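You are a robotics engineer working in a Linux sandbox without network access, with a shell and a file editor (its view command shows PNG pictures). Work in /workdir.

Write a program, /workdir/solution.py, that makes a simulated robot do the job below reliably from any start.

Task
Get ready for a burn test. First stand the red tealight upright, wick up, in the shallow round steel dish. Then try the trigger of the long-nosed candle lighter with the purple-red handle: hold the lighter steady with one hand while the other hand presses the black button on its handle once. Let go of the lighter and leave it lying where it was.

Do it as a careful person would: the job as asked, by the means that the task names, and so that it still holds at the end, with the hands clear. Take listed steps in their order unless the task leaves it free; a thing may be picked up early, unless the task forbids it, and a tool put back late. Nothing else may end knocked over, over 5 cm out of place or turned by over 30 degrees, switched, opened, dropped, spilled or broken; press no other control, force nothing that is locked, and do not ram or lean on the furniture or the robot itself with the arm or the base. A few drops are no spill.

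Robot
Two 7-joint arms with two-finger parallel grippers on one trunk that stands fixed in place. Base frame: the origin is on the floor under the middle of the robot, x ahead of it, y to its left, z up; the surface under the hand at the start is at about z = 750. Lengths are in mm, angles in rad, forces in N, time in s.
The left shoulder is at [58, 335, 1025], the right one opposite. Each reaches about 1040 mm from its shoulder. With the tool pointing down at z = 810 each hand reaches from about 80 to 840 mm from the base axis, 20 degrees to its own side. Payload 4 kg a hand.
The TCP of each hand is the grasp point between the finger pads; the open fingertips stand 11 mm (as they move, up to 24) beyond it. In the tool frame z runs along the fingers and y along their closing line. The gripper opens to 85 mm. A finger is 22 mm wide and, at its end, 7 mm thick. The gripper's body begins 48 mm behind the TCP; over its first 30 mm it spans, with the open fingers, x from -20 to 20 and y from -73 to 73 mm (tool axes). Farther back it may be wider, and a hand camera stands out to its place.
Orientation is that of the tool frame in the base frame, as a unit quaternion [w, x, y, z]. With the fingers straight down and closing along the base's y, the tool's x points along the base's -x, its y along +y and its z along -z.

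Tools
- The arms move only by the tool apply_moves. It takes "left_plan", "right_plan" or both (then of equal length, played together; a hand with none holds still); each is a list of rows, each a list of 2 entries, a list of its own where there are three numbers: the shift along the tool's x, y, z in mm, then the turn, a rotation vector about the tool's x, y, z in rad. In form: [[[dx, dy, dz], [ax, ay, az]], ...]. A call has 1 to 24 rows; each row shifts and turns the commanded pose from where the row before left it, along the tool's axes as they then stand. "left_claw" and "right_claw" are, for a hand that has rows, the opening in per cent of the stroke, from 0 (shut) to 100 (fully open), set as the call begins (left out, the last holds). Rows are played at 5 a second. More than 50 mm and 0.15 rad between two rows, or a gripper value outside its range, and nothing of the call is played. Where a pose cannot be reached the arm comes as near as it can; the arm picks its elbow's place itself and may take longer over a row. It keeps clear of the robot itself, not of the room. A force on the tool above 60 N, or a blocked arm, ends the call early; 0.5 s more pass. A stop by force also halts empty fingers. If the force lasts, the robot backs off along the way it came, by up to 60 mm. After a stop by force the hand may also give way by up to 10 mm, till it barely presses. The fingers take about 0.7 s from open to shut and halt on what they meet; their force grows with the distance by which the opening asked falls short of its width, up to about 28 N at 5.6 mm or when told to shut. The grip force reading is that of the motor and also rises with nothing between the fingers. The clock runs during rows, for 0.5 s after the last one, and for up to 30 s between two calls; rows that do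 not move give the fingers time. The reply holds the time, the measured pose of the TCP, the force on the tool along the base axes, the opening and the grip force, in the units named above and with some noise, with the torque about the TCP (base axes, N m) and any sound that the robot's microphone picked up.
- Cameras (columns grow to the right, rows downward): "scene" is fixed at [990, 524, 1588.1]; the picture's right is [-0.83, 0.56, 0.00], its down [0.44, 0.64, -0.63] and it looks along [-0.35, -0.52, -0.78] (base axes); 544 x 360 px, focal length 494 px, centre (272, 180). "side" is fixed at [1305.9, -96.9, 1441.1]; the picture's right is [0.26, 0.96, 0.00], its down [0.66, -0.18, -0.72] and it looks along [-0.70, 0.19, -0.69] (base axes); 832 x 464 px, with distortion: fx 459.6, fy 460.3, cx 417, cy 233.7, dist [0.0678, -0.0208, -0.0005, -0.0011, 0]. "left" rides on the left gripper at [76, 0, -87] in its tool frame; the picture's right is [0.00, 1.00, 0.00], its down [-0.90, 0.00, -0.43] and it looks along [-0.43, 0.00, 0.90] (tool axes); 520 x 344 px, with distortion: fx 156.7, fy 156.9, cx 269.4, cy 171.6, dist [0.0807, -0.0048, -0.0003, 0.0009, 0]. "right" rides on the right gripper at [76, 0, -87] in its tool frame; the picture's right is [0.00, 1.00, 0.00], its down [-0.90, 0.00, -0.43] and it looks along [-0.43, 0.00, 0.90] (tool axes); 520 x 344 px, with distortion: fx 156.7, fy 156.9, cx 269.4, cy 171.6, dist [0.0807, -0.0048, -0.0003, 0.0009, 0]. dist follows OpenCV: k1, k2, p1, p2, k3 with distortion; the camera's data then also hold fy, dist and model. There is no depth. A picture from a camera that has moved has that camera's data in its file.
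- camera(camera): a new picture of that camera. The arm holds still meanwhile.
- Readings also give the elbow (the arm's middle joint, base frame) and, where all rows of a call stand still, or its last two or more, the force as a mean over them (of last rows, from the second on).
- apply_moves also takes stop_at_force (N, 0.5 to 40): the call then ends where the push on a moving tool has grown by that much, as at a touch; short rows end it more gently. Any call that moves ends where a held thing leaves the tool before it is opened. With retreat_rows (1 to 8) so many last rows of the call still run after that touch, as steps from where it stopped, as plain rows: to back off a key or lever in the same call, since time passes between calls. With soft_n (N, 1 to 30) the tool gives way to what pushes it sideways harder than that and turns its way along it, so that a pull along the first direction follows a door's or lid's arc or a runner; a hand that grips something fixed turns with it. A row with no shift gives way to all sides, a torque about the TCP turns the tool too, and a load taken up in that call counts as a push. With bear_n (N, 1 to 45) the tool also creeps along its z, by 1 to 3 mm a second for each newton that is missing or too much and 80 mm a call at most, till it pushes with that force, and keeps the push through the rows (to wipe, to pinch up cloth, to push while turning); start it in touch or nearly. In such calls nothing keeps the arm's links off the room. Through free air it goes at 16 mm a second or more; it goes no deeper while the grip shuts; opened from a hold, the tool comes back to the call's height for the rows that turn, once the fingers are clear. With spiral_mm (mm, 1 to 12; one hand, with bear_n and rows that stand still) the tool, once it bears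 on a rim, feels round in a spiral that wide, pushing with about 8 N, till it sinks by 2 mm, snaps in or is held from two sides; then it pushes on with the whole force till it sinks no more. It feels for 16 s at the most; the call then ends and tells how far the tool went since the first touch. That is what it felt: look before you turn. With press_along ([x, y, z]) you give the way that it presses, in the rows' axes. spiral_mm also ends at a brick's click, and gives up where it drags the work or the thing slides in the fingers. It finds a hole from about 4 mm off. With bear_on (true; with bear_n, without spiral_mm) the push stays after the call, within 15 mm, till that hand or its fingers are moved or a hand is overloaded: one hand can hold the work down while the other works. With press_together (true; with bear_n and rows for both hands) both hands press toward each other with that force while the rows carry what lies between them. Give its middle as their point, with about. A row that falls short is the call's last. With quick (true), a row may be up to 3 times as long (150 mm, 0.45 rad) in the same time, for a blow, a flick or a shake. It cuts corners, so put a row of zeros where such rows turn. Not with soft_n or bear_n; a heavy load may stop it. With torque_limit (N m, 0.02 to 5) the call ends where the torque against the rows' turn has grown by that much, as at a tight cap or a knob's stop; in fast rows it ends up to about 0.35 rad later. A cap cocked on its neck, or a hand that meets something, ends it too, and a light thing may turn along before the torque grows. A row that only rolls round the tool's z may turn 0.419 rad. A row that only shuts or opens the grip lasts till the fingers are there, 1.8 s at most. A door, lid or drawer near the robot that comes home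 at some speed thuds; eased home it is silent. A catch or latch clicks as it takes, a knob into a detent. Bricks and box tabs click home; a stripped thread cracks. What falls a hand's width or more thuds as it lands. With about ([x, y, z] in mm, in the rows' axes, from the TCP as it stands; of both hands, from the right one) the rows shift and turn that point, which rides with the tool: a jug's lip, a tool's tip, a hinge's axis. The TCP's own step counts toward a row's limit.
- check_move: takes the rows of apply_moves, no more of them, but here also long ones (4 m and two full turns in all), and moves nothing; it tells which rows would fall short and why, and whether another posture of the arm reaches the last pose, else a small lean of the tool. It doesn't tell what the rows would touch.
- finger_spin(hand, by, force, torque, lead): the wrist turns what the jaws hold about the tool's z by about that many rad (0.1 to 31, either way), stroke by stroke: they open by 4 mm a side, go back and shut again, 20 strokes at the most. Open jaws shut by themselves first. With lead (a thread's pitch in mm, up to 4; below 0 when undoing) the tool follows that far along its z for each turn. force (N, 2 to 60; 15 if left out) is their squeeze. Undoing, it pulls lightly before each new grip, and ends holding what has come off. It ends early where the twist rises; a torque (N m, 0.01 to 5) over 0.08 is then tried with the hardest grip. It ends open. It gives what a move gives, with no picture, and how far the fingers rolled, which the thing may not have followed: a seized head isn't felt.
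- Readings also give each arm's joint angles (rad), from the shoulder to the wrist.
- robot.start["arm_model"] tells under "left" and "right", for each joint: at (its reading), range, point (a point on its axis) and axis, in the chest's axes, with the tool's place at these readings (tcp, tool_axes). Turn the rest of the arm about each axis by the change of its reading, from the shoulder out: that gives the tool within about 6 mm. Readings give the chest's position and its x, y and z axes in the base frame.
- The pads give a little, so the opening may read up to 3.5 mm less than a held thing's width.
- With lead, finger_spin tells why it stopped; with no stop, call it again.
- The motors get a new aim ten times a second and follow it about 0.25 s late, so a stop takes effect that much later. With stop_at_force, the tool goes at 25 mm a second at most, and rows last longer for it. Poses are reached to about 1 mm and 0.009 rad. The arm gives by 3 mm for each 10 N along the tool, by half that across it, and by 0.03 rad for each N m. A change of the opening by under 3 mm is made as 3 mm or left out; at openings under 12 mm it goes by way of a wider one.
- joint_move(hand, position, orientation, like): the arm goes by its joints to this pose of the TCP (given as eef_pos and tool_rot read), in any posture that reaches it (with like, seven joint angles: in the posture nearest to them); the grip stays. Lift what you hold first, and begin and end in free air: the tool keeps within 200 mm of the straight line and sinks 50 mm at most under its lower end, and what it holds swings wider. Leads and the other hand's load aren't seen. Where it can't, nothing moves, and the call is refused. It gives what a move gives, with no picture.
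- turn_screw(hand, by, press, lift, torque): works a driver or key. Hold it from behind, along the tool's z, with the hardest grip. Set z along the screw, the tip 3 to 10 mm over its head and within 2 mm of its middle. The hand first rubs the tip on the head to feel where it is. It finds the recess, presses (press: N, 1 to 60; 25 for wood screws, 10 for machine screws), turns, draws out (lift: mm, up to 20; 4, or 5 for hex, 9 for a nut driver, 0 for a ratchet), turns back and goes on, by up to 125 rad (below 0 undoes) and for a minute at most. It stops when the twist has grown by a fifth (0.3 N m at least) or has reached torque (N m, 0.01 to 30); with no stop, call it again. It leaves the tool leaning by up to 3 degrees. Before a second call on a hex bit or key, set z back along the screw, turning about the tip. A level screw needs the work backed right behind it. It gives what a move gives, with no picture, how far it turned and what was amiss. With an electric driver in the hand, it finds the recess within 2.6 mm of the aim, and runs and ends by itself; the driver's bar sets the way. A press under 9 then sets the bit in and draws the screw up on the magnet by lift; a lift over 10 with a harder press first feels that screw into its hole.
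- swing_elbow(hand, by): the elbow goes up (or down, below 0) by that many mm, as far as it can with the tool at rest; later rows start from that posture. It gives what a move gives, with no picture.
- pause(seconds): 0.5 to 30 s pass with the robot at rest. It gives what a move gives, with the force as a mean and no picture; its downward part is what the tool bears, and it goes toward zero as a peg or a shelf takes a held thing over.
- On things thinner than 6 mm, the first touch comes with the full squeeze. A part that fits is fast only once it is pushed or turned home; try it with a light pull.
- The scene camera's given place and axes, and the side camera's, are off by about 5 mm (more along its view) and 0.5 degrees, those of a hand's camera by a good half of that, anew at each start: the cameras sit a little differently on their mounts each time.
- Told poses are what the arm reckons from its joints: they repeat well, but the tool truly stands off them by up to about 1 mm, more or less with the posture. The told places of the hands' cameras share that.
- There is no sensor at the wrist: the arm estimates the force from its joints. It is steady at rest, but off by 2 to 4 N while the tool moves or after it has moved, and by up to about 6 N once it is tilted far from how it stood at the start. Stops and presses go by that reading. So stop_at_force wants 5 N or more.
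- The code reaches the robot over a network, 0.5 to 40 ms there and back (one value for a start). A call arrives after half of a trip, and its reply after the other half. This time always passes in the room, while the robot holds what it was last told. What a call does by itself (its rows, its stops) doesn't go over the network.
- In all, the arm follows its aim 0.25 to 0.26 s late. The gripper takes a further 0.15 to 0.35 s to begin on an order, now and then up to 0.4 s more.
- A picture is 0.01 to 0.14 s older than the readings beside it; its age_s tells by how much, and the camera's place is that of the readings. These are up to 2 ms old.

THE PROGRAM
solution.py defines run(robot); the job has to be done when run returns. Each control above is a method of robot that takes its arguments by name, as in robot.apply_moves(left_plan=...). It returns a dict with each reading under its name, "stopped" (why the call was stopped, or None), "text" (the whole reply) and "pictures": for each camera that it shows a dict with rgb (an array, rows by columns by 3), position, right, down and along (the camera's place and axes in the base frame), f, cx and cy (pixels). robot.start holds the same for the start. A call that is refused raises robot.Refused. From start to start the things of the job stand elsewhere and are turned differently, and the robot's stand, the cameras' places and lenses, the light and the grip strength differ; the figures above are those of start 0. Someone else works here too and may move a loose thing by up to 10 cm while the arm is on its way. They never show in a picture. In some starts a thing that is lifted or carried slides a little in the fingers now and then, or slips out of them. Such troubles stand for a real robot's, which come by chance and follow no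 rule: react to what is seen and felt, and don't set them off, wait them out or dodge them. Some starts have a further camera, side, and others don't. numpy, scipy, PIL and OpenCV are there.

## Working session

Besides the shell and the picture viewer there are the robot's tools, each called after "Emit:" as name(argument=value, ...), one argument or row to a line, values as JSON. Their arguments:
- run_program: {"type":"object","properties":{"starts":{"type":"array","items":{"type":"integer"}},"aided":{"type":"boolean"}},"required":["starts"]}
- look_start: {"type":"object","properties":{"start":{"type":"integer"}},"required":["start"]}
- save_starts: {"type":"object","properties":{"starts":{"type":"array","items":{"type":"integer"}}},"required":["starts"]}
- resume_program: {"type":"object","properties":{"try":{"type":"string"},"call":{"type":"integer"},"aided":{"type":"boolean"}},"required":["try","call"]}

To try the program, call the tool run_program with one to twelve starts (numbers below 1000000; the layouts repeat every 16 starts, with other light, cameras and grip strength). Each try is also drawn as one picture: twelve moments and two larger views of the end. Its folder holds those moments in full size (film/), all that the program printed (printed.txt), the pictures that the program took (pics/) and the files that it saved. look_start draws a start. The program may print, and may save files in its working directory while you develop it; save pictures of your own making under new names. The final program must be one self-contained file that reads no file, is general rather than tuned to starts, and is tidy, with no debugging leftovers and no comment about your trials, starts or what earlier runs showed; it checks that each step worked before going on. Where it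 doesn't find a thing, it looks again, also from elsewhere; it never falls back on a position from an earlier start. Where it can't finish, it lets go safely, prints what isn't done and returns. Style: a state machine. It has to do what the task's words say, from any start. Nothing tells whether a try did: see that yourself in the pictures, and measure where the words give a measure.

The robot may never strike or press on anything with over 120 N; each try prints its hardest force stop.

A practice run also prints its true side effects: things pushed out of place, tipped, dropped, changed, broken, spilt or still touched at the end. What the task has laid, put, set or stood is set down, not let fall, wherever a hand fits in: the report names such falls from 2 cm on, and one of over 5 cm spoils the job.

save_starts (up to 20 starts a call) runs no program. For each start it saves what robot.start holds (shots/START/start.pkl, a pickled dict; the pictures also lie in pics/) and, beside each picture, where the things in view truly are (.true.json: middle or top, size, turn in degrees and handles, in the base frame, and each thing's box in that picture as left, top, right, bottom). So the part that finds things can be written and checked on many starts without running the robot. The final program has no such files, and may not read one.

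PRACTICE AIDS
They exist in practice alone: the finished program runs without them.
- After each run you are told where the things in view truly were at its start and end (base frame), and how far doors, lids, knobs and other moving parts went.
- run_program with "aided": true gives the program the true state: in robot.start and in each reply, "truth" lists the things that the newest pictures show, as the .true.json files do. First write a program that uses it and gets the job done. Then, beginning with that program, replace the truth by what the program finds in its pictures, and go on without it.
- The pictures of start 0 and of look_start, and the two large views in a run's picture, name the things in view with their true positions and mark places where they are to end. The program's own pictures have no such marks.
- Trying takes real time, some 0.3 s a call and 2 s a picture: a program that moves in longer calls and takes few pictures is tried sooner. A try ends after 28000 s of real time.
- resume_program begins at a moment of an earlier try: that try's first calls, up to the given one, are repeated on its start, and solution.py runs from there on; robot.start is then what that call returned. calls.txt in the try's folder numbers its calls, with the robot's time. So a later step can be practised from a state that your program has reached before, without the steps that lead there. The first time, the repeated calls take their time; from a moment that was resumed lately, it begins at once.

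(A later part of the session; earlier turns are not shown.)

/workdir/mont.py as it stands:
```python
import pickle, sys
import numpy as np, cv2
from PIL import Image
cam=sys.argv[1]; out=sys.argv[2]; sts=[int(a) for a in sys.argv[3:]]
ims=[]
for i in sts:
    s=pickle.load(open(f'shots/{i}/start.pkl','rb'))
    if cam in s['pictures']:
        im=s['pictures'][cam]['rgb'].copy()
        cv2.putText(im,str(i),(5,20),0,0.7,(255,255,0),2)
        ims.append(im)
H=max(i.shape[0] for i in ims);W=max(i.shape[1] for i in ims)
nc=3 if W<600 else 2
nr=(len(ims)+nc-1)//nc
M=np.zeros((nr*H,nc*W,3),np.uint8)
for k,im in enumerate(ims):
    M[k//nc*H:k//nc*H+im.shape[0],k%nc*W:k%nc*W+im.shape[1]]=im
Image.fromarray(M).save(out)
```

View /workdir/v/m1.png

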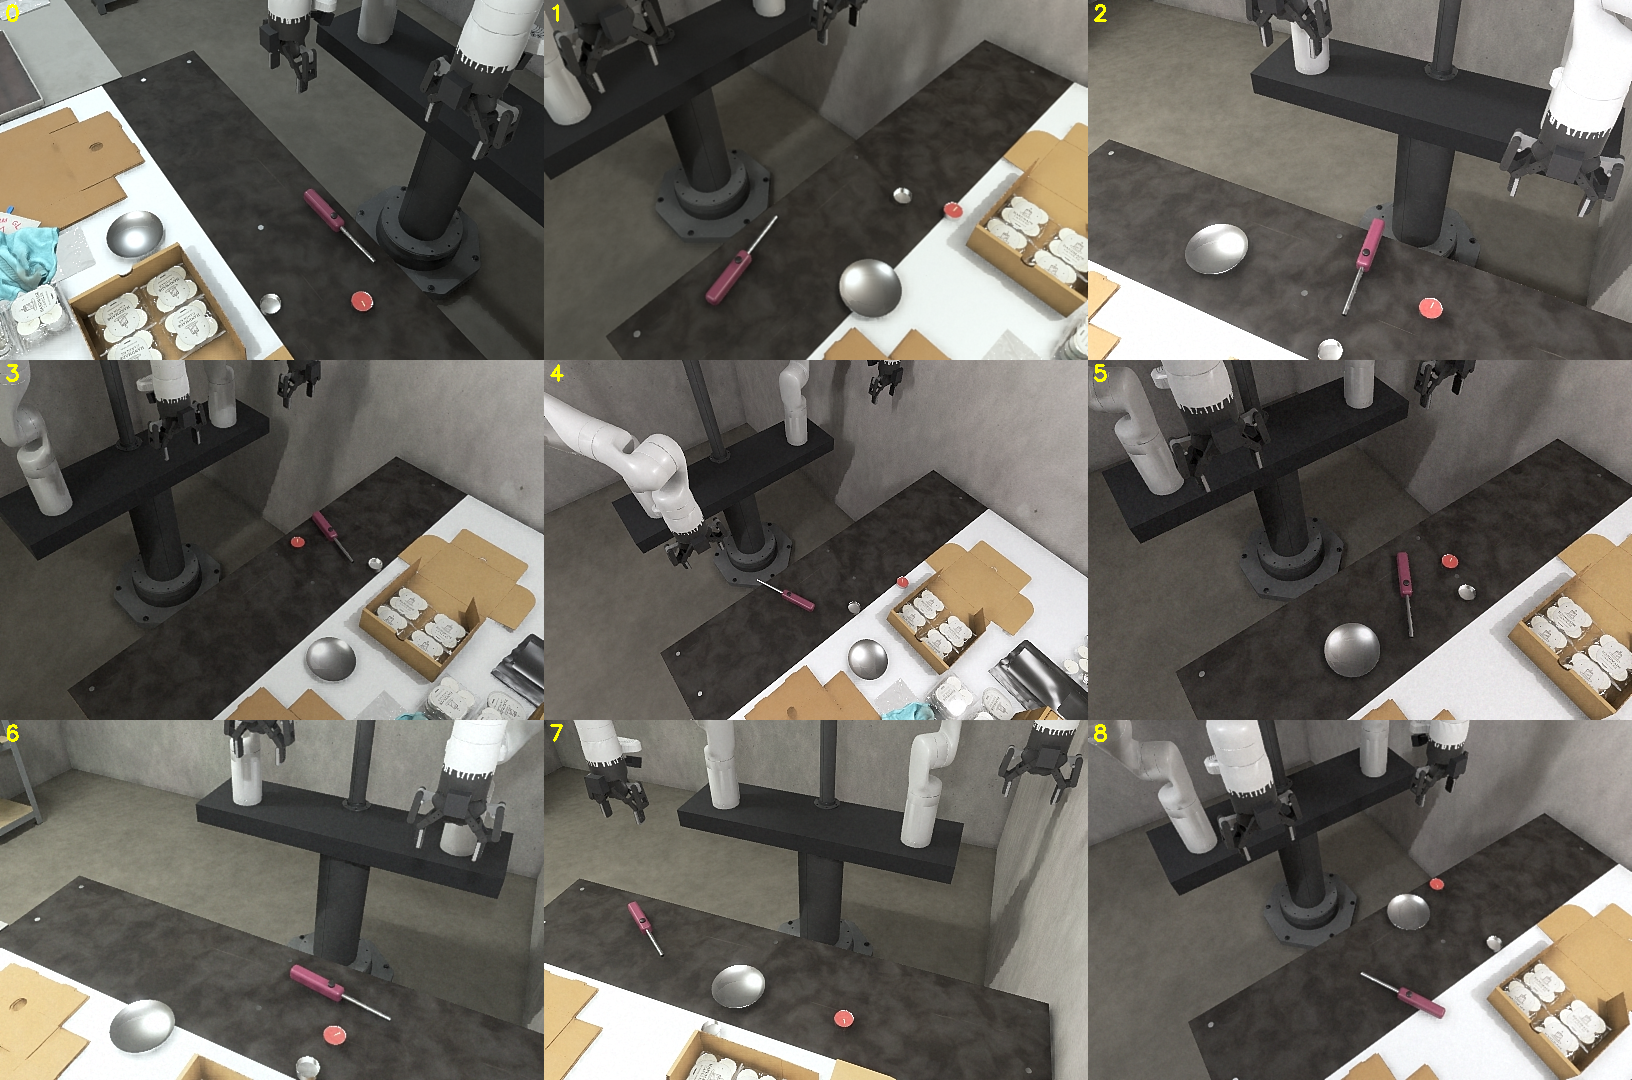

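View /workdir/v/m2.png

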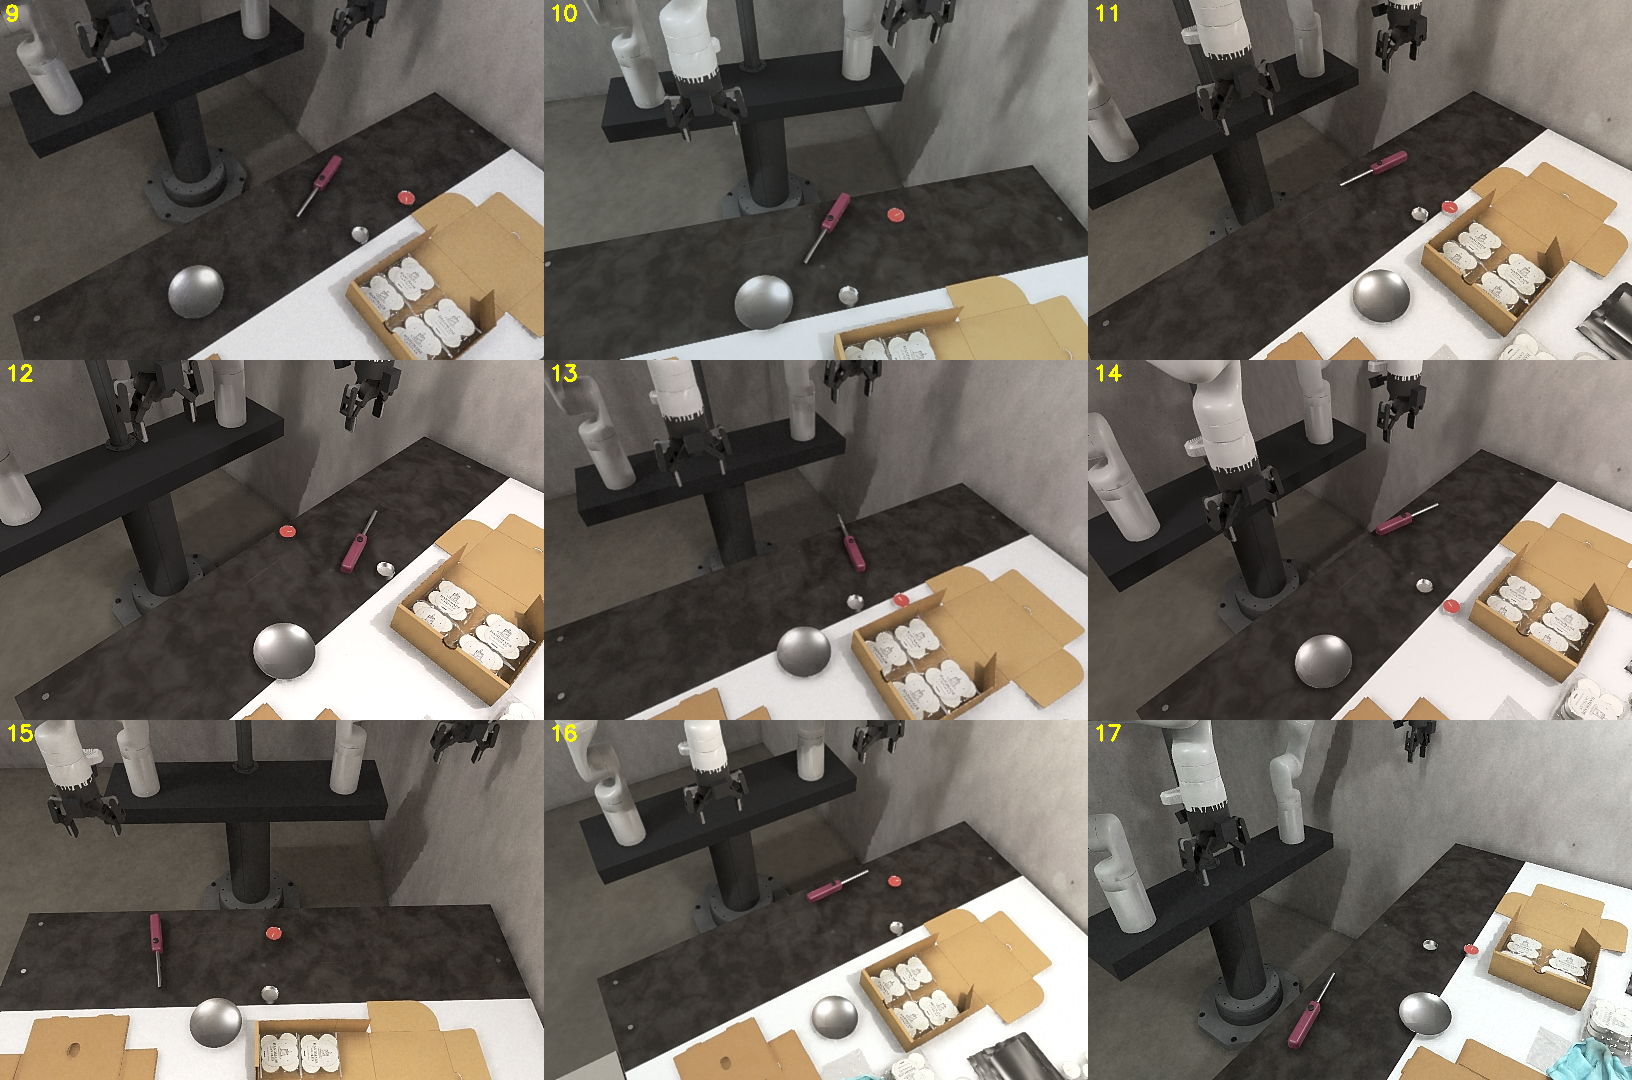

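```bash
cd /workdir; python3 mont.py side v/m1.png 1 3 4 6 12 13; python3 mont.py left v/m2.png 1 2 3 4 5 6 7 8 9; python3 - <<'E'
import pickle,json,cv2,numpy as np
from PIL import Image
ims=[]
for i,c in [(2,'scene'),(6,'scene'),(8,'scene'),(12,'scene'),(2,'left'),(5,'right'),(7,'right'),(14,'left')]:
    s=pickle.load(open(f'shots/{i}/start.pkl','rb'))
    t=[t for t in json.load(open(f'shots/{i}/pics/000_{c}.true.json'))['things'] if t['name']=='candle lighter'][0]
    b=t['box'];cx=(b[0]+b[2])//2;cy=(b[1]+b[3])//2
    im=np.pad(s['pictures'][c]['rgb'],((100,100),(100,100),(0,0)))[cy+35:cy+165,cx+35:cx+165]
    ims.append(cv2.resize(im,(455,455),interpolation=cv2.INTER_CUBIC))
Image.fromarray(np.vstack([np.hstack(ims[:4]),np.hstack(ims[4:])])).save('v/m3.png')
E
```

```text
(no output)
```

View /workdir/v/m1.png

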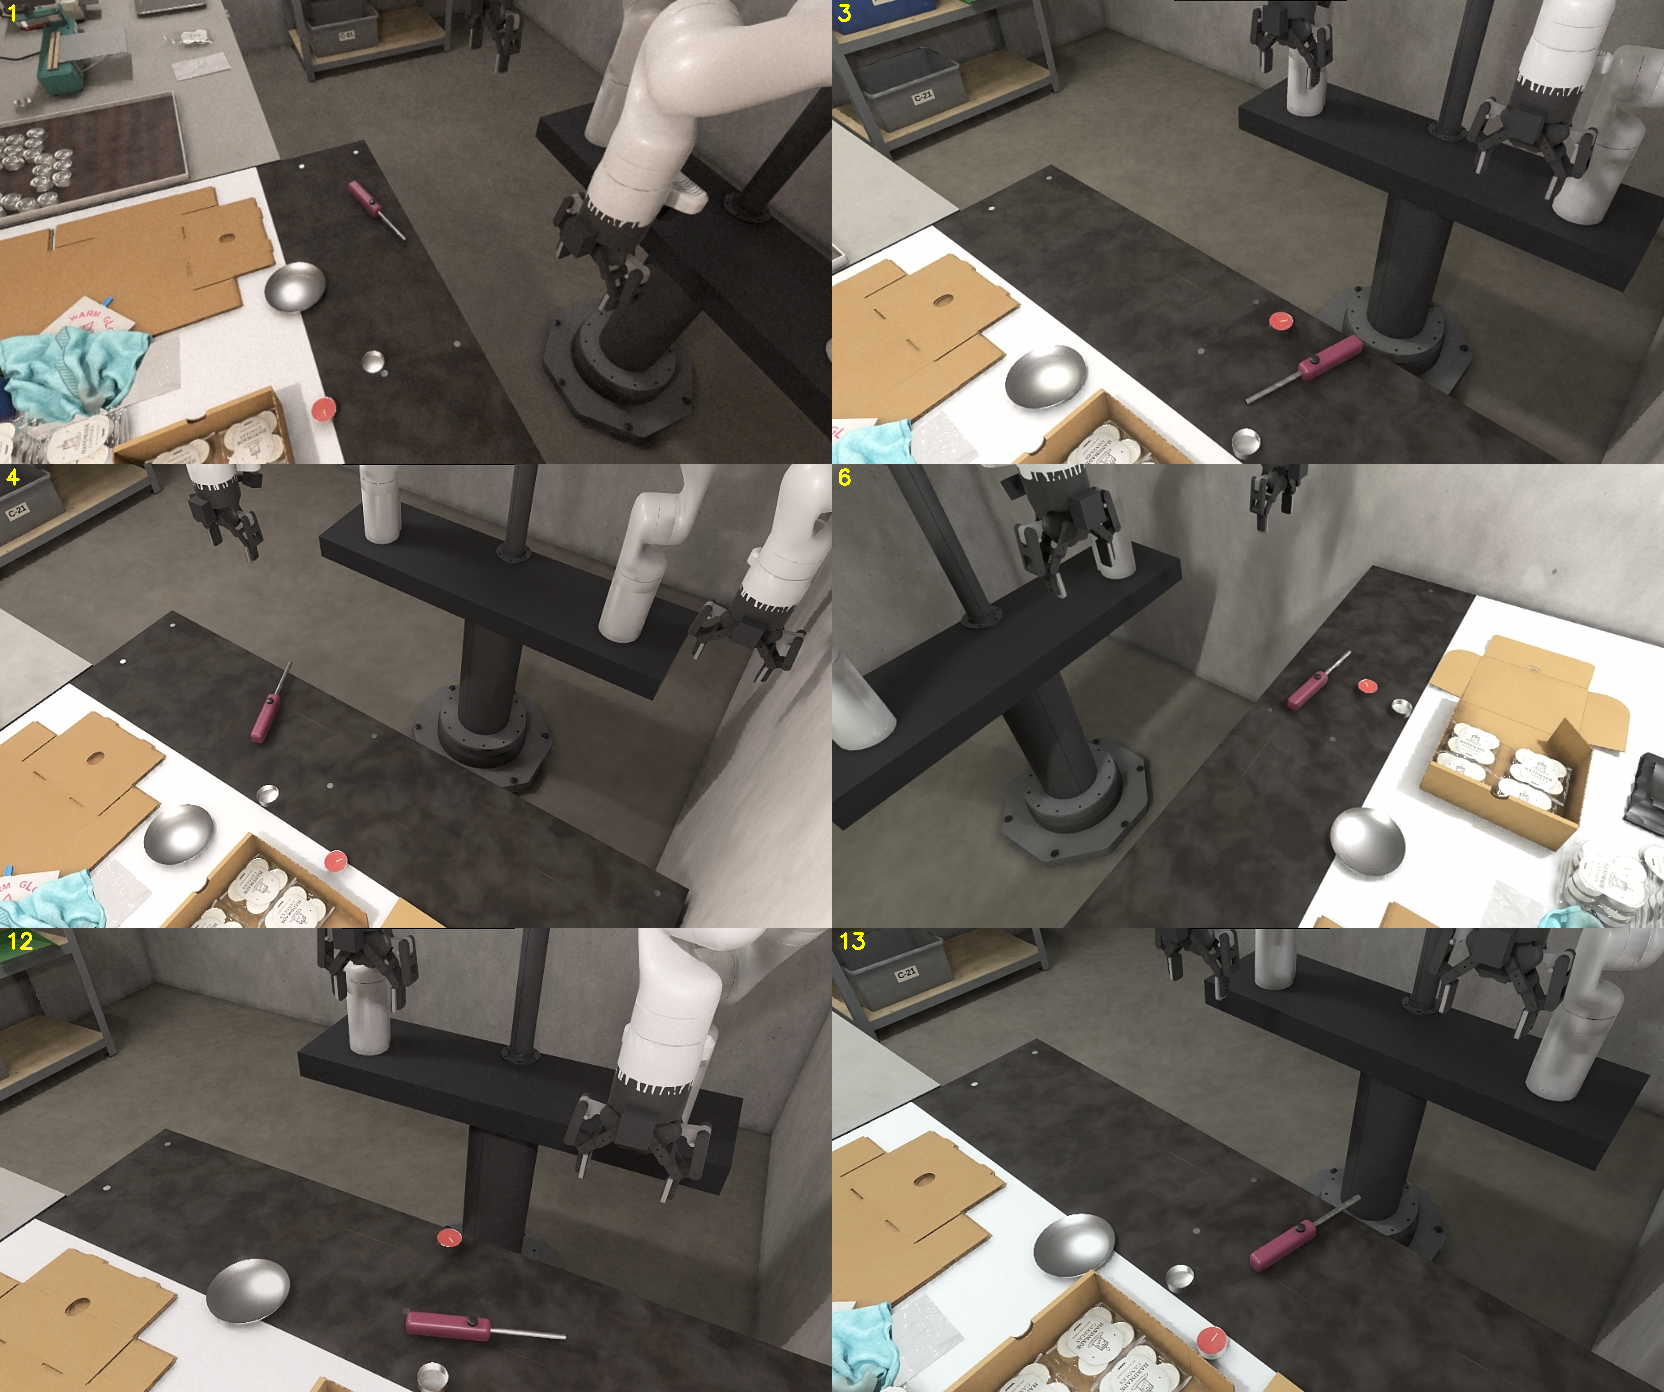

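View /workdir/v/m3.png

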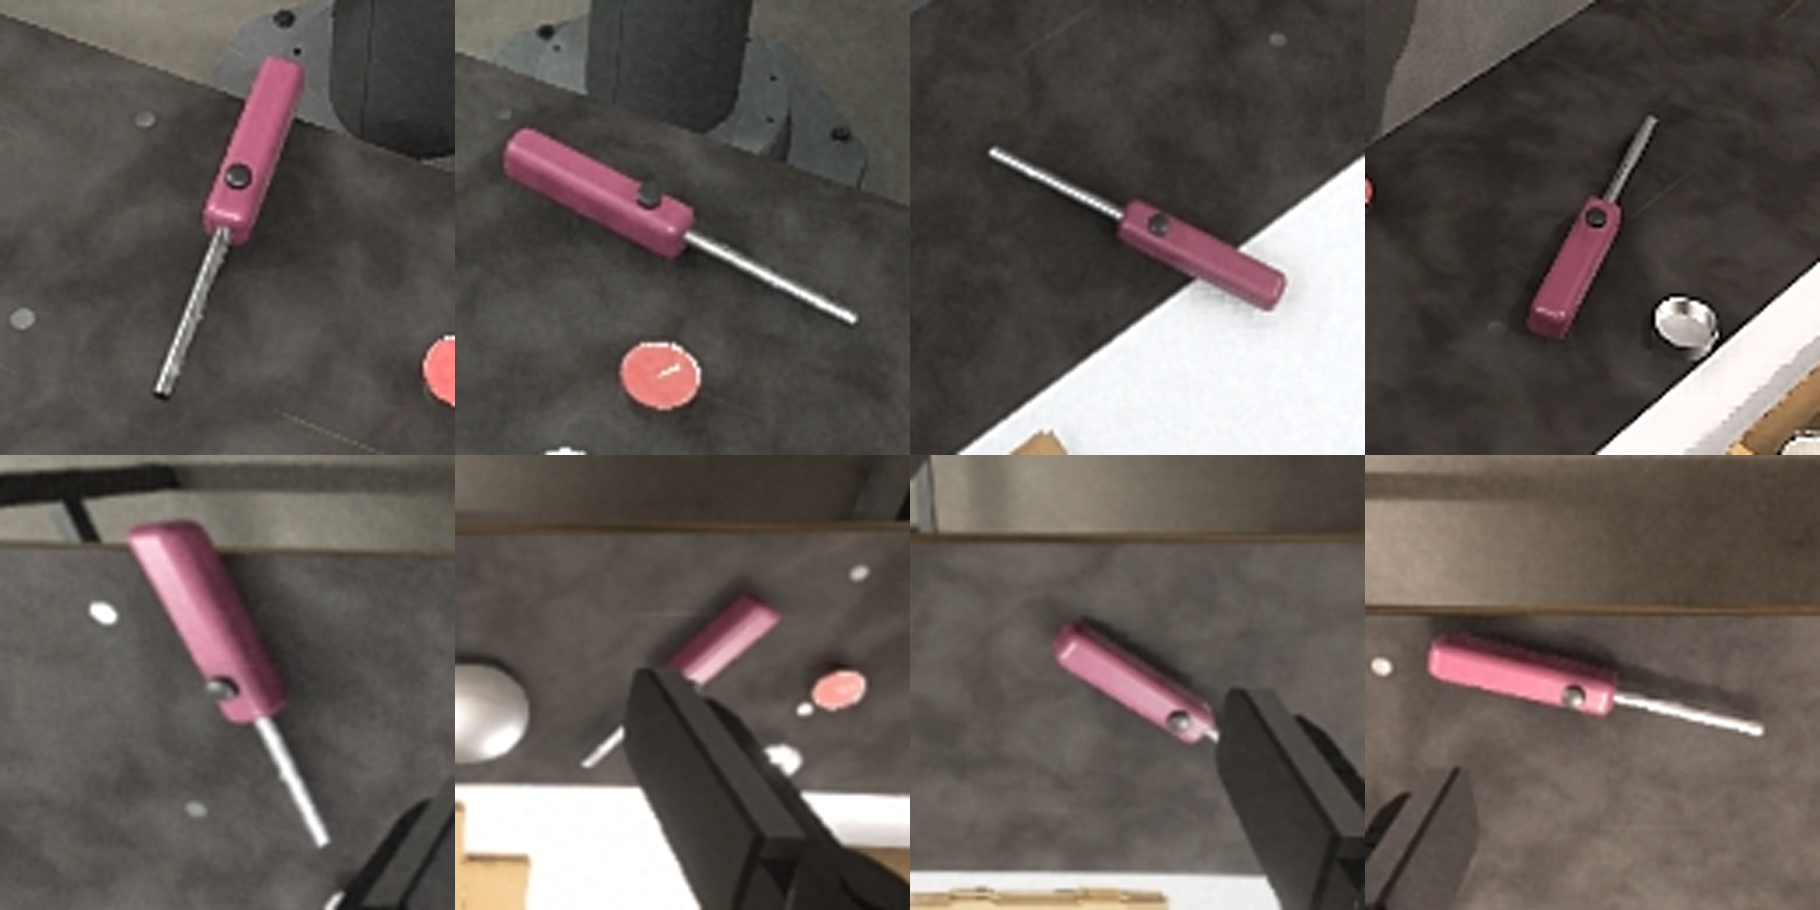

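```bash
cd /workdir; cat > geo.py <<'E'
import numpy as np, cv2
from scipy.spatial.transform import Rotation as Rot
def quatR(q): return Rot.from_quat([q[1],q[2],q[3],q[0]]).as_matrix()
def proj(pic,P):
    P=np.atleast_2d(P)-np.array(pic['position'])
    x=P@np.array(pic['right']);y=P@np.array(pic['down']);z=P@np.array(pic['along'])
    x=x/z;y=y/z
    if 'dist' in pic:
        k1,k2,p1,p2,k3=pic['dist'];r2=x*x+y*y;g=1+k1*r2+k2*r2*r2+k3*r2**3
        x,y=x*g+2*p1*x*y+p2*(r2+2*x*x),y*g+p1*(r2+2*y*y)+2*p2*x*y
    return np.c_[pic['f']*x+pic['cx'],pic.get('fy',pic['f'])*y+pic['cy']]
E
python3 - <<'E'
import pickle,json,cv2,numpy as np
from PIL import Image
from geo import *
ims=[]
for i,c,h in [(1,'side','left'),(6,'side','right'),(3,'side','left'),(12,'side','left'),(0,'scene','left'),(4,'side','right'),(14,'scene','right'),(2,'scene','left')]:
    s=pickle.load(open(f'shots/{i}/start.pkl','rb'))
    p=np.array(s[h+'_eef_pos']);R=quatR(s[h+'_tool_rot']);pic=s['pictures'][c]
    cx,cy=proj(pic,p-R[:,2]*110)[0].astype(int)
    im=np.pad(pic['rgb'],((200,200),(200,200),(0,0)))[cy+200-100:cy+200+100,cx+200-100:cx+200+100]
    im=(255*(im/255.)**0.55).astype(np.uint8)
    im=cv2.resize(im,(480,480),interpolation=cv2.INTER_CUBIC)
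    for v,col in [([0,0,0],(255,0,0)),([76,0,-87],(0,255,0)),([-76,0,-87],(0,0,255))]:
        u=(proj(pic,p+R@np.array(v))[0]-[cx-100,cy-100])*2.4
        cv2.circle(im,tuple(u.astype(int)),3,col,-1)
    ims.append(im)
Image.fromarray(np.vstack([np.hstack(ims[:4]),np.hstack(ims[4:])])).save('v/m3.png')
E
```

```text
(no output)
```

View /workdir/v/m3.png

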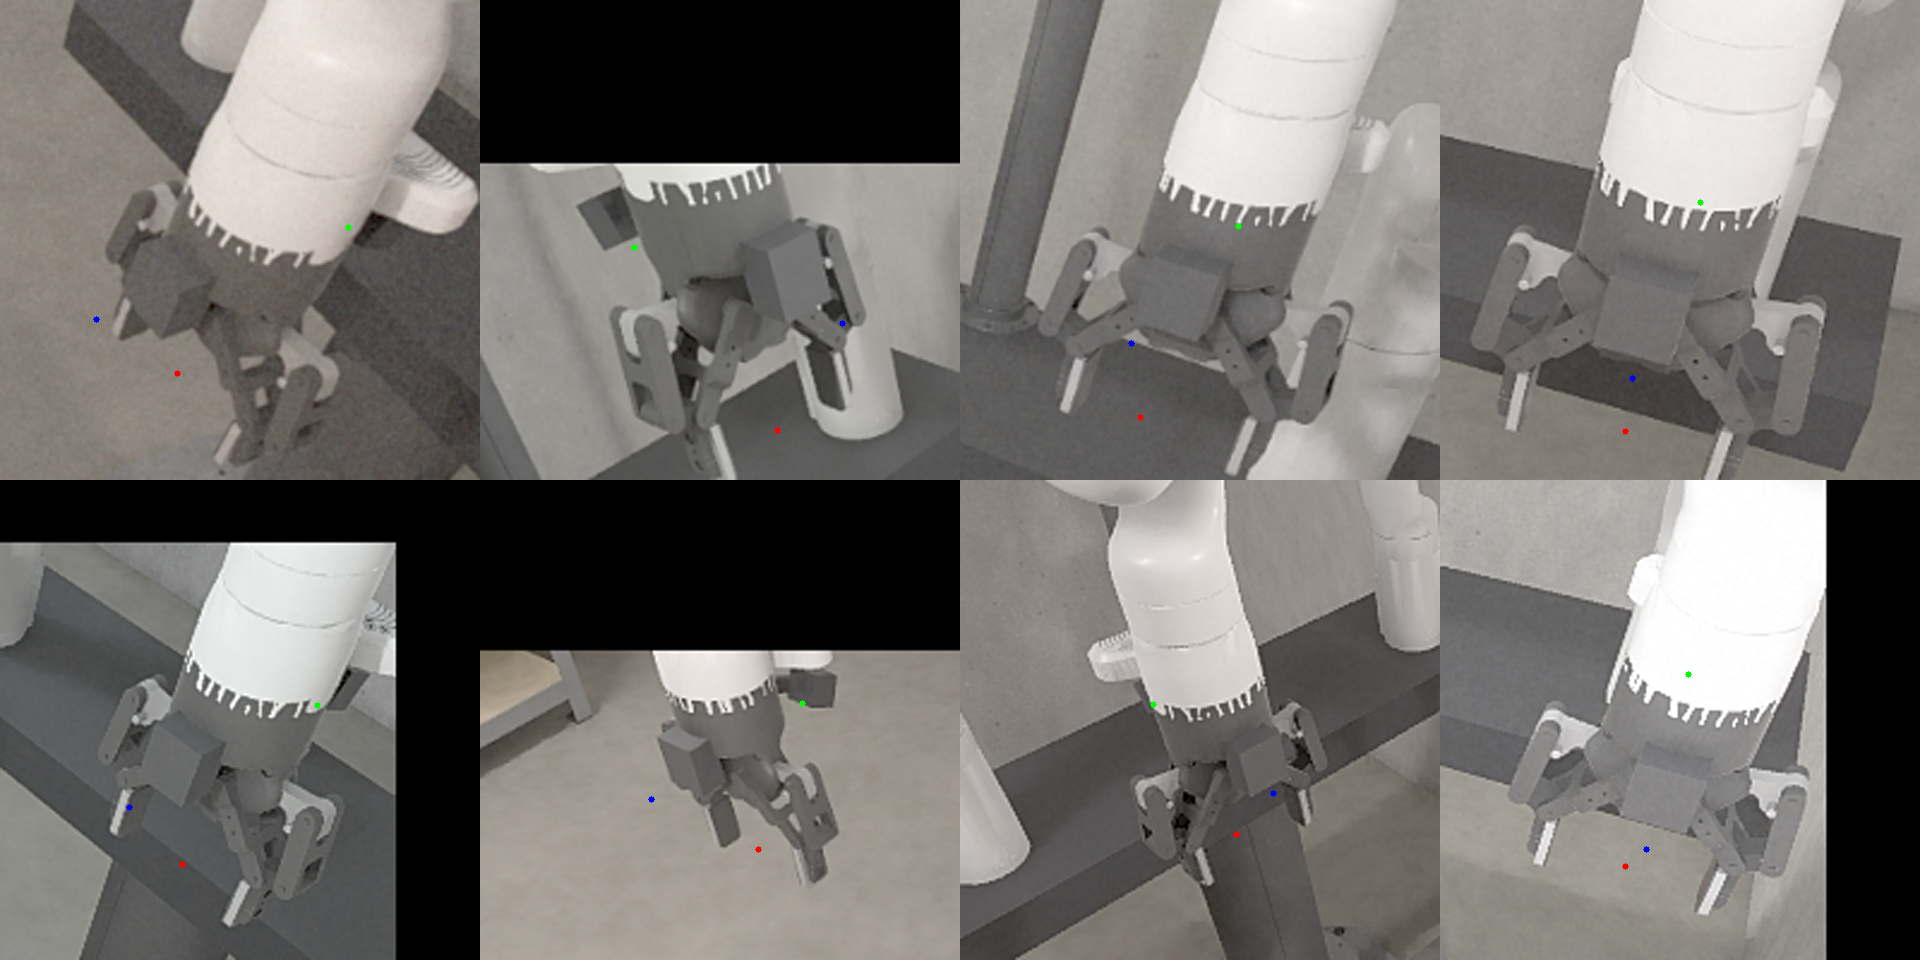

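```bash
cd /workdir; python3 - <<'E'
import pickle
for i in range(20):
    s=pickle.load(open(f'shots/{i}/start.pkl','rb'))
    p=s['pictures']
    print(i,p['side']['position'],p['side']['along'],p['side']['f'],p['scene']['f'],'dist' in p['scene'],p['scene']['rgb'].shape,p['side']['rgb'].shape,p['left']['f'],p['left']['cx'],p['left']['cy'],p['left']['rgb'].shape)
E
cat > lib0.py <<'E'
import numpy as np, cv2, pickle
from scipy.spatial.transform import Rotation as Rot
def quatR(q): return Rot.from_quat([q[1],q[2],q[3],q[0]]).as_matrix()
def Rquat(R):
    q=Rot.from_matrix(R).as_quat(); return [float(q[3]),float(q[0]),float(q[1]),float(q[2])]
DOWN=np.array([[-1,0,0],[0,1,0],[0,0,-1.]])
def rz(a): return Rot.from_rotvec([0,0,a]).as_matrix()
def ry(a): return Rot.from_rotvec([0,a,0]).as_matrix()
class B:
    def __init__(s,robot):
        s.r=robot; s.last=robot.start
        s.cmd={h:(np.array(s.last[h+'_eef_pos']),quatR(s.last[h+'_tool_rot'])) for h in('left','right')}
        s.log=[]
    def meas(s,h): return np.array(s.last[h+'_eef_pos']),quatR(s.last[h+'_tool_rot'])
    def rows(s,h,p,R=None,step=45,ang=0.14):
        p0,R0=s.meas(h); R=R0 if R is None else R
        w=Rot.from_matrix(R0.T@R).as_rotvec(); d=np.array(p)-p0
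        n=int(max(1,np.ceil(np.linalg.norm(d)/step),np.ceil(np.linalg.norm(w)/ang)))
        out=[]
        for k in range(n):
            Rk=R0@Rot.from_rotvec(w*k/n).as_matrix()
            out.append([(Rk.T@d/n).tolist(),(w/n).tolist()])
        return out
    def go(s,h,p,R=None,claw=None,step=45,**kw):
        rows=s.rows(h,p,R,step)
        for i in range(0,len(rows),24):
            a={h+'_plan':rows[i:i+24]}
            if claw is not None: a[h+'_claw']=claw
            s.last=s.r.apply_moves(**a,**kw)
        return s.last
    def cam(s,c,tag=''):
        r=s.r.camera(camera=c); s.log.append((tag,c,r)); return r
E
cat > solution.py <<'E'
from lib0 import *
def run(robot):
    b=B(robot)
    print(robot.start['truth'])
    T={t['name']:t for t in robot.start['truth']}
    c=robot.start['pictures']['side']; cp=np.array(c['position'])
    r=robot.check_move(left_plan=b.rows('left',[700,200,900]))
    print('CHECK ok',r)
    r=robot.check_move(left_plan=b.rows('left',[1000,200,900]))
    print('CHECK far',r)
    r=robot.check_move(left_plan=b.rows('left',np.array(robot.start['right_eef_pos'])+[0,30,0]))
    print('CHECK other',r)
    # profile views
    P=np.array([700,250,1080.])
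    d=P-cp; d/=np.linalg.norm(d); print(d)
    zt=np.cross(d,np.cross([0,0,-1],d)); zt/=np.linalg.norm(zt)
    P=np.array([560,150,1020.])
    for claw in (100,0):
      for a in (0,-0.8,-1.57,-2.35,-3.14):
        R=rz(-a)@DOWN
        r=b.go('left',P,R,claw=claw)
        print(a,r['stopped'],r['left_joint angles'],list(r['pictures']))
        b.cam('side',f'prof{claw}_{a}')
      b.go('left',P,rz(1.57)@DOWN)
    print(r['text']); print(r.keys())
    L=T['candle lighter']; bt=np.array(T['lighter button']['handles'][0])
    r=b.go('left',bt+[0,0,120],DOWN,claw=100); b.cam('left','open120')
    r=b.go('left',bt+[0,0,60],DOWN,claw=0); b.cam('left','shut60')
    r=b.go('left',bt+[0,0,30],DOWN); b.cam('left','shut30')
    for k in range(26):
        r=robot.apply_moves(left_plan=[[[0,0,1.0 if k<16 else 0.7],[0,0,0]],[[0,0,0],[0,0,0]],[[0,0,0],[0,0,0]]])
        b.last=r
        rr=b.cam('left','press')
        now=[t['now'] for t in rr['truth'] if t['name']=='lighter button']
        print(k,r['left_eef_pos'],r['left_contact_force'],r['stopped'],now,[l for l in r['text'].split('\n') if 'sound' in l or 'heard' in l or 'click' in l])
        if abs(r['left_contact_force'][2])>40: break
    print(r['text'])
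    r=b.go('left',bt+[0,0,120],DOWN)
    print(r['text'])
    pickle.dump(b.log,open('exp1.pkl','wb'))
E
```

```text
0 [1305.9  -96.9 1441.1] [-0.6991  0.1906 -0.6892] 459.6 494.5 False (360, 544, 3) (464, 832, 3) 156.7 269.4 171.6 (344, 520, 3)
1 [ 878.5  371.3 1487.8] [-0.2578 -0.5943 -0.7618] 460.5 441.9 False (360, 544, 3) (464, 832, 3) 156.7 269.4 171.6 (344, 520, 3)
2 [ 750.3 -502.5 1482.2] [-0.2616  0.5794 -0.7719] 508.7 494.5 False (360, 544, 3) (464, 832, 3) 156.7 269.4 171.6 (344, 520, 3)
3 [1221.4  442.7 1507. ] [-0.5906 -0.4785 -0.6498] 609.6 489.1 False (360, 544, 3) (464, 832, 3) 156.7 269.4 171.6 (344, 520, 3)
4 [1152.3  515.3 1702.2] [-0.5364 -0.3571 -0.7647] 609.6 326.3 False (360, 544, 3) (464, 832, 3) 156.7 269.4 171.6 (344, 520, 3)
5 [1349.7  300.4 1718.4] [-0.6606 -0.273  -0.6993] 609.6 389.0 False (360, 544, 3) (464, 832, 3) 156.7 269.4 171.6 (344, 520, 3)
6 [ 969.2 -454.  1446.1] [-0.3715  0.5861 -0.72  ] 482.3 475.8 False (360, 544, 3) (464, 832, 3) 156.7 269.4 171.6 (344, 520, 3)
7 [ 885.4 -646.8 1402.4] [-0.3189  0.7381 -0.5945] 430.7 446.6 False (360, 544, 3) (464, 832, 3) 156.7 269.4 171.6 (344, 520, 3)
8 [ 955.2  322.7 1538.5] [-0.4306 -0.4852 -0.7611] 609.6 353.9 False (360, 544, 3) (464, 832, 3) 156.7 269.4 171.6 (344, 520, 3)
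9 [1204.7  392.7 1449. ] [-0.6199 -0.4068 -0.671 ] 480.7 400.0 False (360, 544, 3) (464, 832, 3) 156.7 269.4 171.6 (344, 520, 3)
10 [1323.1  497.2 1733.9] [-0.6214 -0.3486 -0.7017] 609.6 399.3 False (360, 544, 3) (464, 832, 3) 156.7 269.4 171.6 (344, 520, 3)
11 [1261.7  382.2 1369.5] [-0.713  -0.3938 -0.5801] 609.6 379.4 False (360, 544, 3) (464, 832, 3) 156.7 269.4 171.6 (344, 520, 3)
12 [1158.1  342.8 1433.5] [-0.6923 -0.3509 -0.6305] 609.6 409.4 False (360, 544, 3) (464, 832, 3) 156.7 269.4 171.6 (344, 520, 3)
13 [1138.7  465.7 1445.3] [-0.5559 -0.4489 -0.6996] 597.9 360.5 False (360, 544, 3) (464, 832, 3) 156.7 269.4 171.6 (344, 520, 3)
14 [1159.9  224.4 1454.2] [-0.6503 -0.2862 -0.7037] 592.4 371.6 False (360, 544, 3) (464, 832, 3) 156.7 269.4 171.6 (344, 520, 3)
15 [1198.8 -557.9 1919.3] [-0.497   0.4045 -0.7677] 585.2 440.3 False (360, 544, 3) (464, 832, 3) 156.7 269.4 171.6 (344, 520, 3)
16 [1117.5  414.7 1577.5] [-0.5605 -0.3964 -0.7271] 609.6 474.3 False (360, 544, 3) (464, 832, 3) 156.7 269.4 171.6 (344, 520, 3)
17 [ 1270.8 -1093.5  2070.6] [-0.3802  0.637  -0.6706] 609.6 376.9 False (360, 544, 3) (464, 832, 3) 156.7 269.4 171.6 (344, 520, 3)
18 [ 807.8  391.1 1571.8] [-0.3226 -0.453  -0.8311] 572.5 421.6 False (360, 544, 3) (464, 832, 3) 156.7 269.4 171.6 (344, 520, 3)
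19 [1344.9  434.8 1358.8] [-0.7085 -0.4866 -0.5111] 609.6 447.8 False (360, 544, 3) (464, 832, 3) 156.7 269.4 171.6 (344, 520, 3)
```

Emit:
run_program(
  starts=[12],
  aided=true,
)

```text
start 12: the program crashed; ended at 0 s after 0 calls; force stops 0; side effects: none; picture: runs/002_start12/film.png
truly, at the start (base frame, mm): tealight middle [561.0, 101.0, 757.0], turned 47.0 degrees; burn dish top [773.0, -107.0, 754.0], turned 105.0 degrees; candle lighter middle [689.0, 209.0, 763.0], turned 110.0 degrees; lighter button middle [694.0, 193.0, 779.0], slid to -0.0 (shut 0.0, open 3.0); spent tealight cup middle [780.0, 178.0, 757.0], turned -90.0 degrees; open box left side flap middle [837.0, 396.0, 755.0], turned to 7.0 degrees (shut 90.0, open 0.0); open box left corner flap middle [868.0, 281.0, 786.0], turned to 2.0 degrees (shut 90.0, open 0.0); candle pack middle [916.0, 210.0, 760.0], turned 0.0 degrees; steel test dish middle [773.0, -107.0, 757.0], turned 105.0 degrees; candle pack middle [913.0, 129.0, 760.0], turned 2.0 degrees
truly, at the end (base frame, mm): tealight middle [561.0, 101.0, 757.0], turned 47.0 degrees; burn dish top [773.0, -107.0, 754.0], turned 105.0 degrees; candle lighter middle [689.0, 209.0, 763.0], turned 110.0 degrees; lighter button middle [694.0, 193.0, 779.0], slid to -0.0 (shut 0.0, open 3.0); spent tealight cup middle [780.0, 178.0, 757.0], turned -90.0 degrees; open box left side flap middle [837.0, 396.0, 755.0], turned to 7.0 degrees (shut 90.0, open 0.0); open box left corner flap middle [868.0, 281.0, 786.0], turned to 2.0 degrees (shut 90.0, open 0.0); candle pack middle [916.0, 210.0, 760.0], turned 0.0 degrees; steel test dish middle [773.0, -107.0, 757.0], turned 105.0 degrees; candle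 pack middle [913.0, 129.0, 760.0], turned 2.0 degrees
truly, parts that move: lighter button slides from 0 (shut) to 3 (open) mm: -0 at the start, -0 to -0 on the way, -0 at the end; open box left side flap turns from 90 (shut) to 0 (open) degrees: 7 at the start, 7 to 7 on the way, 7 at the end; open box left corner flap turns from 90 (shut) to 0 (open) degrees: 2 at the start, 2 to 2 on the way, 2 at the end
Traceback (most recent call last):
  File "solution.py", line 1, in <module>
    from lib0 import *
ModuleNotFoundError: No module named 'lib0'
```

```bash
cd /workdir; tail -n +2 solution.py > exp1.py; cat lib0.py exp1.py > solution.py
```

```text
(no output)
```

Emit:
run_program(
  starts=[12],
  aided=true,
)

```text
start 12: the program ran to its end; ended at 59 s after 84 calls; force stops 0; side effects: none; picture: runs/003_start12/film.png
truly, at the start (base frame, mm): tealight middle [561.0, 101.0, 757.0], turned 47.0 degrees; burn dish top [773.0, -107.0, 754.0], turned 105.0 degrees; candle lighter middle [689.0, 209.0, 763.0], turned 110.0 degrees; lighter button middle [694.0, 193.0, 779.0], slid to -0.0 (shut 0.0, open 3.0); spent tealight cup middle [780.0, 178.0, 757.0], turned -90.0 degrees; open box left side flap middle [837.0, 396.0, 755.0], turned to 7.0 degrees (shut 90.0, open 0.0); open box left corner flap middle [868.0, 281.0, 786.0], turned to 2.0 degrees (shut 90.0, open 0.0); candle pack middle [916.0, 210.0, 760.0], turned 0.0 degrees; steel test dish middle [773.0, -107.0, 757.0], turned 105.0 degrees; candle pack middle [913.0, 129.0, 760.0], turned 2.0 degrees
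truly, at the end (base frame, mm): tealight middle [561.0, 101.0, 757.0], turned 47.0 degrees; burn dish top [773.0, -107.0, 754.0], turned 105.0 degrees; candle lighter middle [690.0, 209.0, 763.0], turned 110.0 degrees; lighter button middle [696.0, 193.0, 779.0], slid to -0.0 (shut 0.0, open 3.0); spent tealight cup middle [780.0, 178.0, 757.0], turned -90.0 degrees; open box left corner flap middle [868.0, 281.0, 786.0], turned to 2.0 degrees (shut 90.0, open 0.0); candle pack middle [916.0, 210.0, 760.0], turned 0.0 degrees; candle pack middle [913.0, 129.0, 760.0], turned 2.0 degrees; open box left side flap middle [837.0, 396.0, 755.0], turned to 7.0 degrees (shut 90.0, open 0.0); open cardboard box middle [969.0, 164.0, 785.0], turned 0.0 degrees; open box back wall middle [969.0, 284.0, 751.0], turned to 0.0 degrees (shut 90.0, open 0.0); steel test dish middle [773.0, -107.0, 757.0], turned 105.0 degrees; candle pack middle [1011.0, 129.0, 760.0], turned 0.0 degrees; candle pack middle [1020.0, 207.0, 760.0], turned 0.0 degrees; open box lid middle [969.0, 399.0, 751.0], turned to -0.0 degrees (shut 90.0, open 0.0); open box right corner flap middle [1048.0, 272.0, 786.0], turned to 42.0 degrees (shut 90.0, open 0.0)
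truly, parts that move: lighter button slides from 0 (shut) to 3 (open) mm: -0 at the start, -0 to 2.6 on the way, -0 at the end; open box left side flap turns from 90 (shut) to 0 (open) degrees: 7 at the start, 7 to 7 on the way, 7 at the end; open box left corner flap turns from 90 (shut) to 0 (open) degrees: 2 at the start, 2 to 2 on the way, 2 at the end; open box back wall turns from 90 (shut) to 0 (open) degrees: 0 at the start, 0 to 0 on the way, 0 at the end; open box lid turns from 90 (shut) to 0 (open) degrees: -0 at the start, -0 to -0 on the way, -0 at the end; open box right corner flap turns from 90 (shut) to 0 (open) degrees: 42 at the start, 42 to 42 on the way, 42 at the end
1 [693.8, 192.8, 805.4] [-2.4, 2.6, 8.8] None [0.3] []
12 [693.9, 192.7, 805.1] [-2.5, 2.3, 10.3] None [0.5] []
13 [693.9, 192.7, 804.6] [-2.5, 2.2, 12.4] None [0.8] []
14 [694.0, 192.6, 804.6] [-2.7, 2.2, 12.2] None [0.8] []
15 [694.0, 192.7, 804.3] [-3.0, 2.4, 12.9] None [1.0] []
16 [694.1, 192.7, 804.1] [-3.3, 2.5, 14.4] None [1.3] []
17 [694.3, 192.6, 804.0] [-3.7, 2.7, 14.7] None [1.3] []
18 [694.4, 192.6, 803.8] [-4.1, 2.7, 15.8] None [1.5] []
19 [694.5, 192.6, 803.7] [-4.2, 2.7, 15.9] None [1.6] []
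20 [694.5, 192.6, 803.5] [-4.7, 2.6, 17.5] None [1.8] []
21 [694.6, 192.7, 803.4] [-4.8, 2.7, 17.4] None [1.8] ['heard: click']
22 [694.8, 192.6, 803.2] [-5.1, 3.0, 18.6] None [2.1] []
23 [694.9, 192.6, 803.2] [-5.4, 2.8, 18.9] None [2.1] []
24 [695.0, 192.6, 802.9] [-5.6, 3.0, 19.9] None [2.3] []
25 [695.1, 192.4, 802.6] [-5.9, 3.4, 21.1] None [2.6] []
t: 57.9
left_eef_pos: [695.1, 192.4, 802.6]
left_tool_rot: [0.005, 0.003, 1.0, -0.002]
left_contact_force: [-5.9, 3.4, 21.1]
left_mean force: [-6.03, 3.29, 20.85]
left_moment: [-0.24, 0.02, 0.03]
left_opening: 0.0
left_grasp_force: 33.7
left_joint angles: [-0.079, 1.169, -0.833, 0.944, 0.791, 1.285, 2.55]
left_elbow: [444.0, 368.0, 1192.7]
right_eef_pos: [450.1, -87.2, 1064.5]
right_tool_rot: [0.0, -0.001, 1.0, 0.001]
right_contact_force: [0.4, 2.7, -1.7]
right_mean force: [0.39, 2.53, -1.67]
right_moment: [-0.52, 0.24, 0.26]
right_opening: 85.2
right_grasp_force: 0.0
right_joint angles: [0.354, 0.382, -0.302, 1.342, 0.11, 1.433, 2.492]
right_elbow: [207.0, -282.2, 1416.0]
left joints allow a turn about the tool's z of: [0.524, -6.283]
chest position: [-0.5, -0.1, 1024.7]
chest axes: [[1.0, 0.0, 0.0006], [0.0, 1.0, 0.0001], [-0.0006, -0.0001, 1.0]]
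t: 59.3
left_eef_pos: [693.8, 193.5, 889.1]
left_tool_rot: [-0.003, -0.002, 1.0, 0.002]
left_contact_force: [-1.7, 0.0, 1.4]
left_moment: [-0.05, -0.37, -0.16]
left_opening: 0.0
left_grasp_force: 35.3
left_joint angles: [-0.049, 1.08, -0.848, 0.817, 0.73, 1.475, 2.606]
left_elbow: [427.8, 355.8, 1227.0]
right_eef_pos: [450.6, -86.9, 1064.5]
right_tool_rot: [0.0, -0.001, 1.0, 0.001]
right_contact_force: [-0.2, 2.5, -1.6]
right_moment: [-0.4, 0.18, 0.17]
right_opening: 85.2
right_grasp_force: 0.0
right_joint angles: [0.354, 0.382, -0.302, 1.342, 0.11, 1.433, 2.492]
right_elbow: [207.0, -282.2, 1416.0]
left joints allow a turn about the tool's z of: [0.524, -6.109]
chest position: [-0.0, -0.0, 1024.7]
chest axes: [[1.0, 0.0, 0.0], [0.0, 1.0, 0.0], [0.0, 0.0, 1.0]]
```

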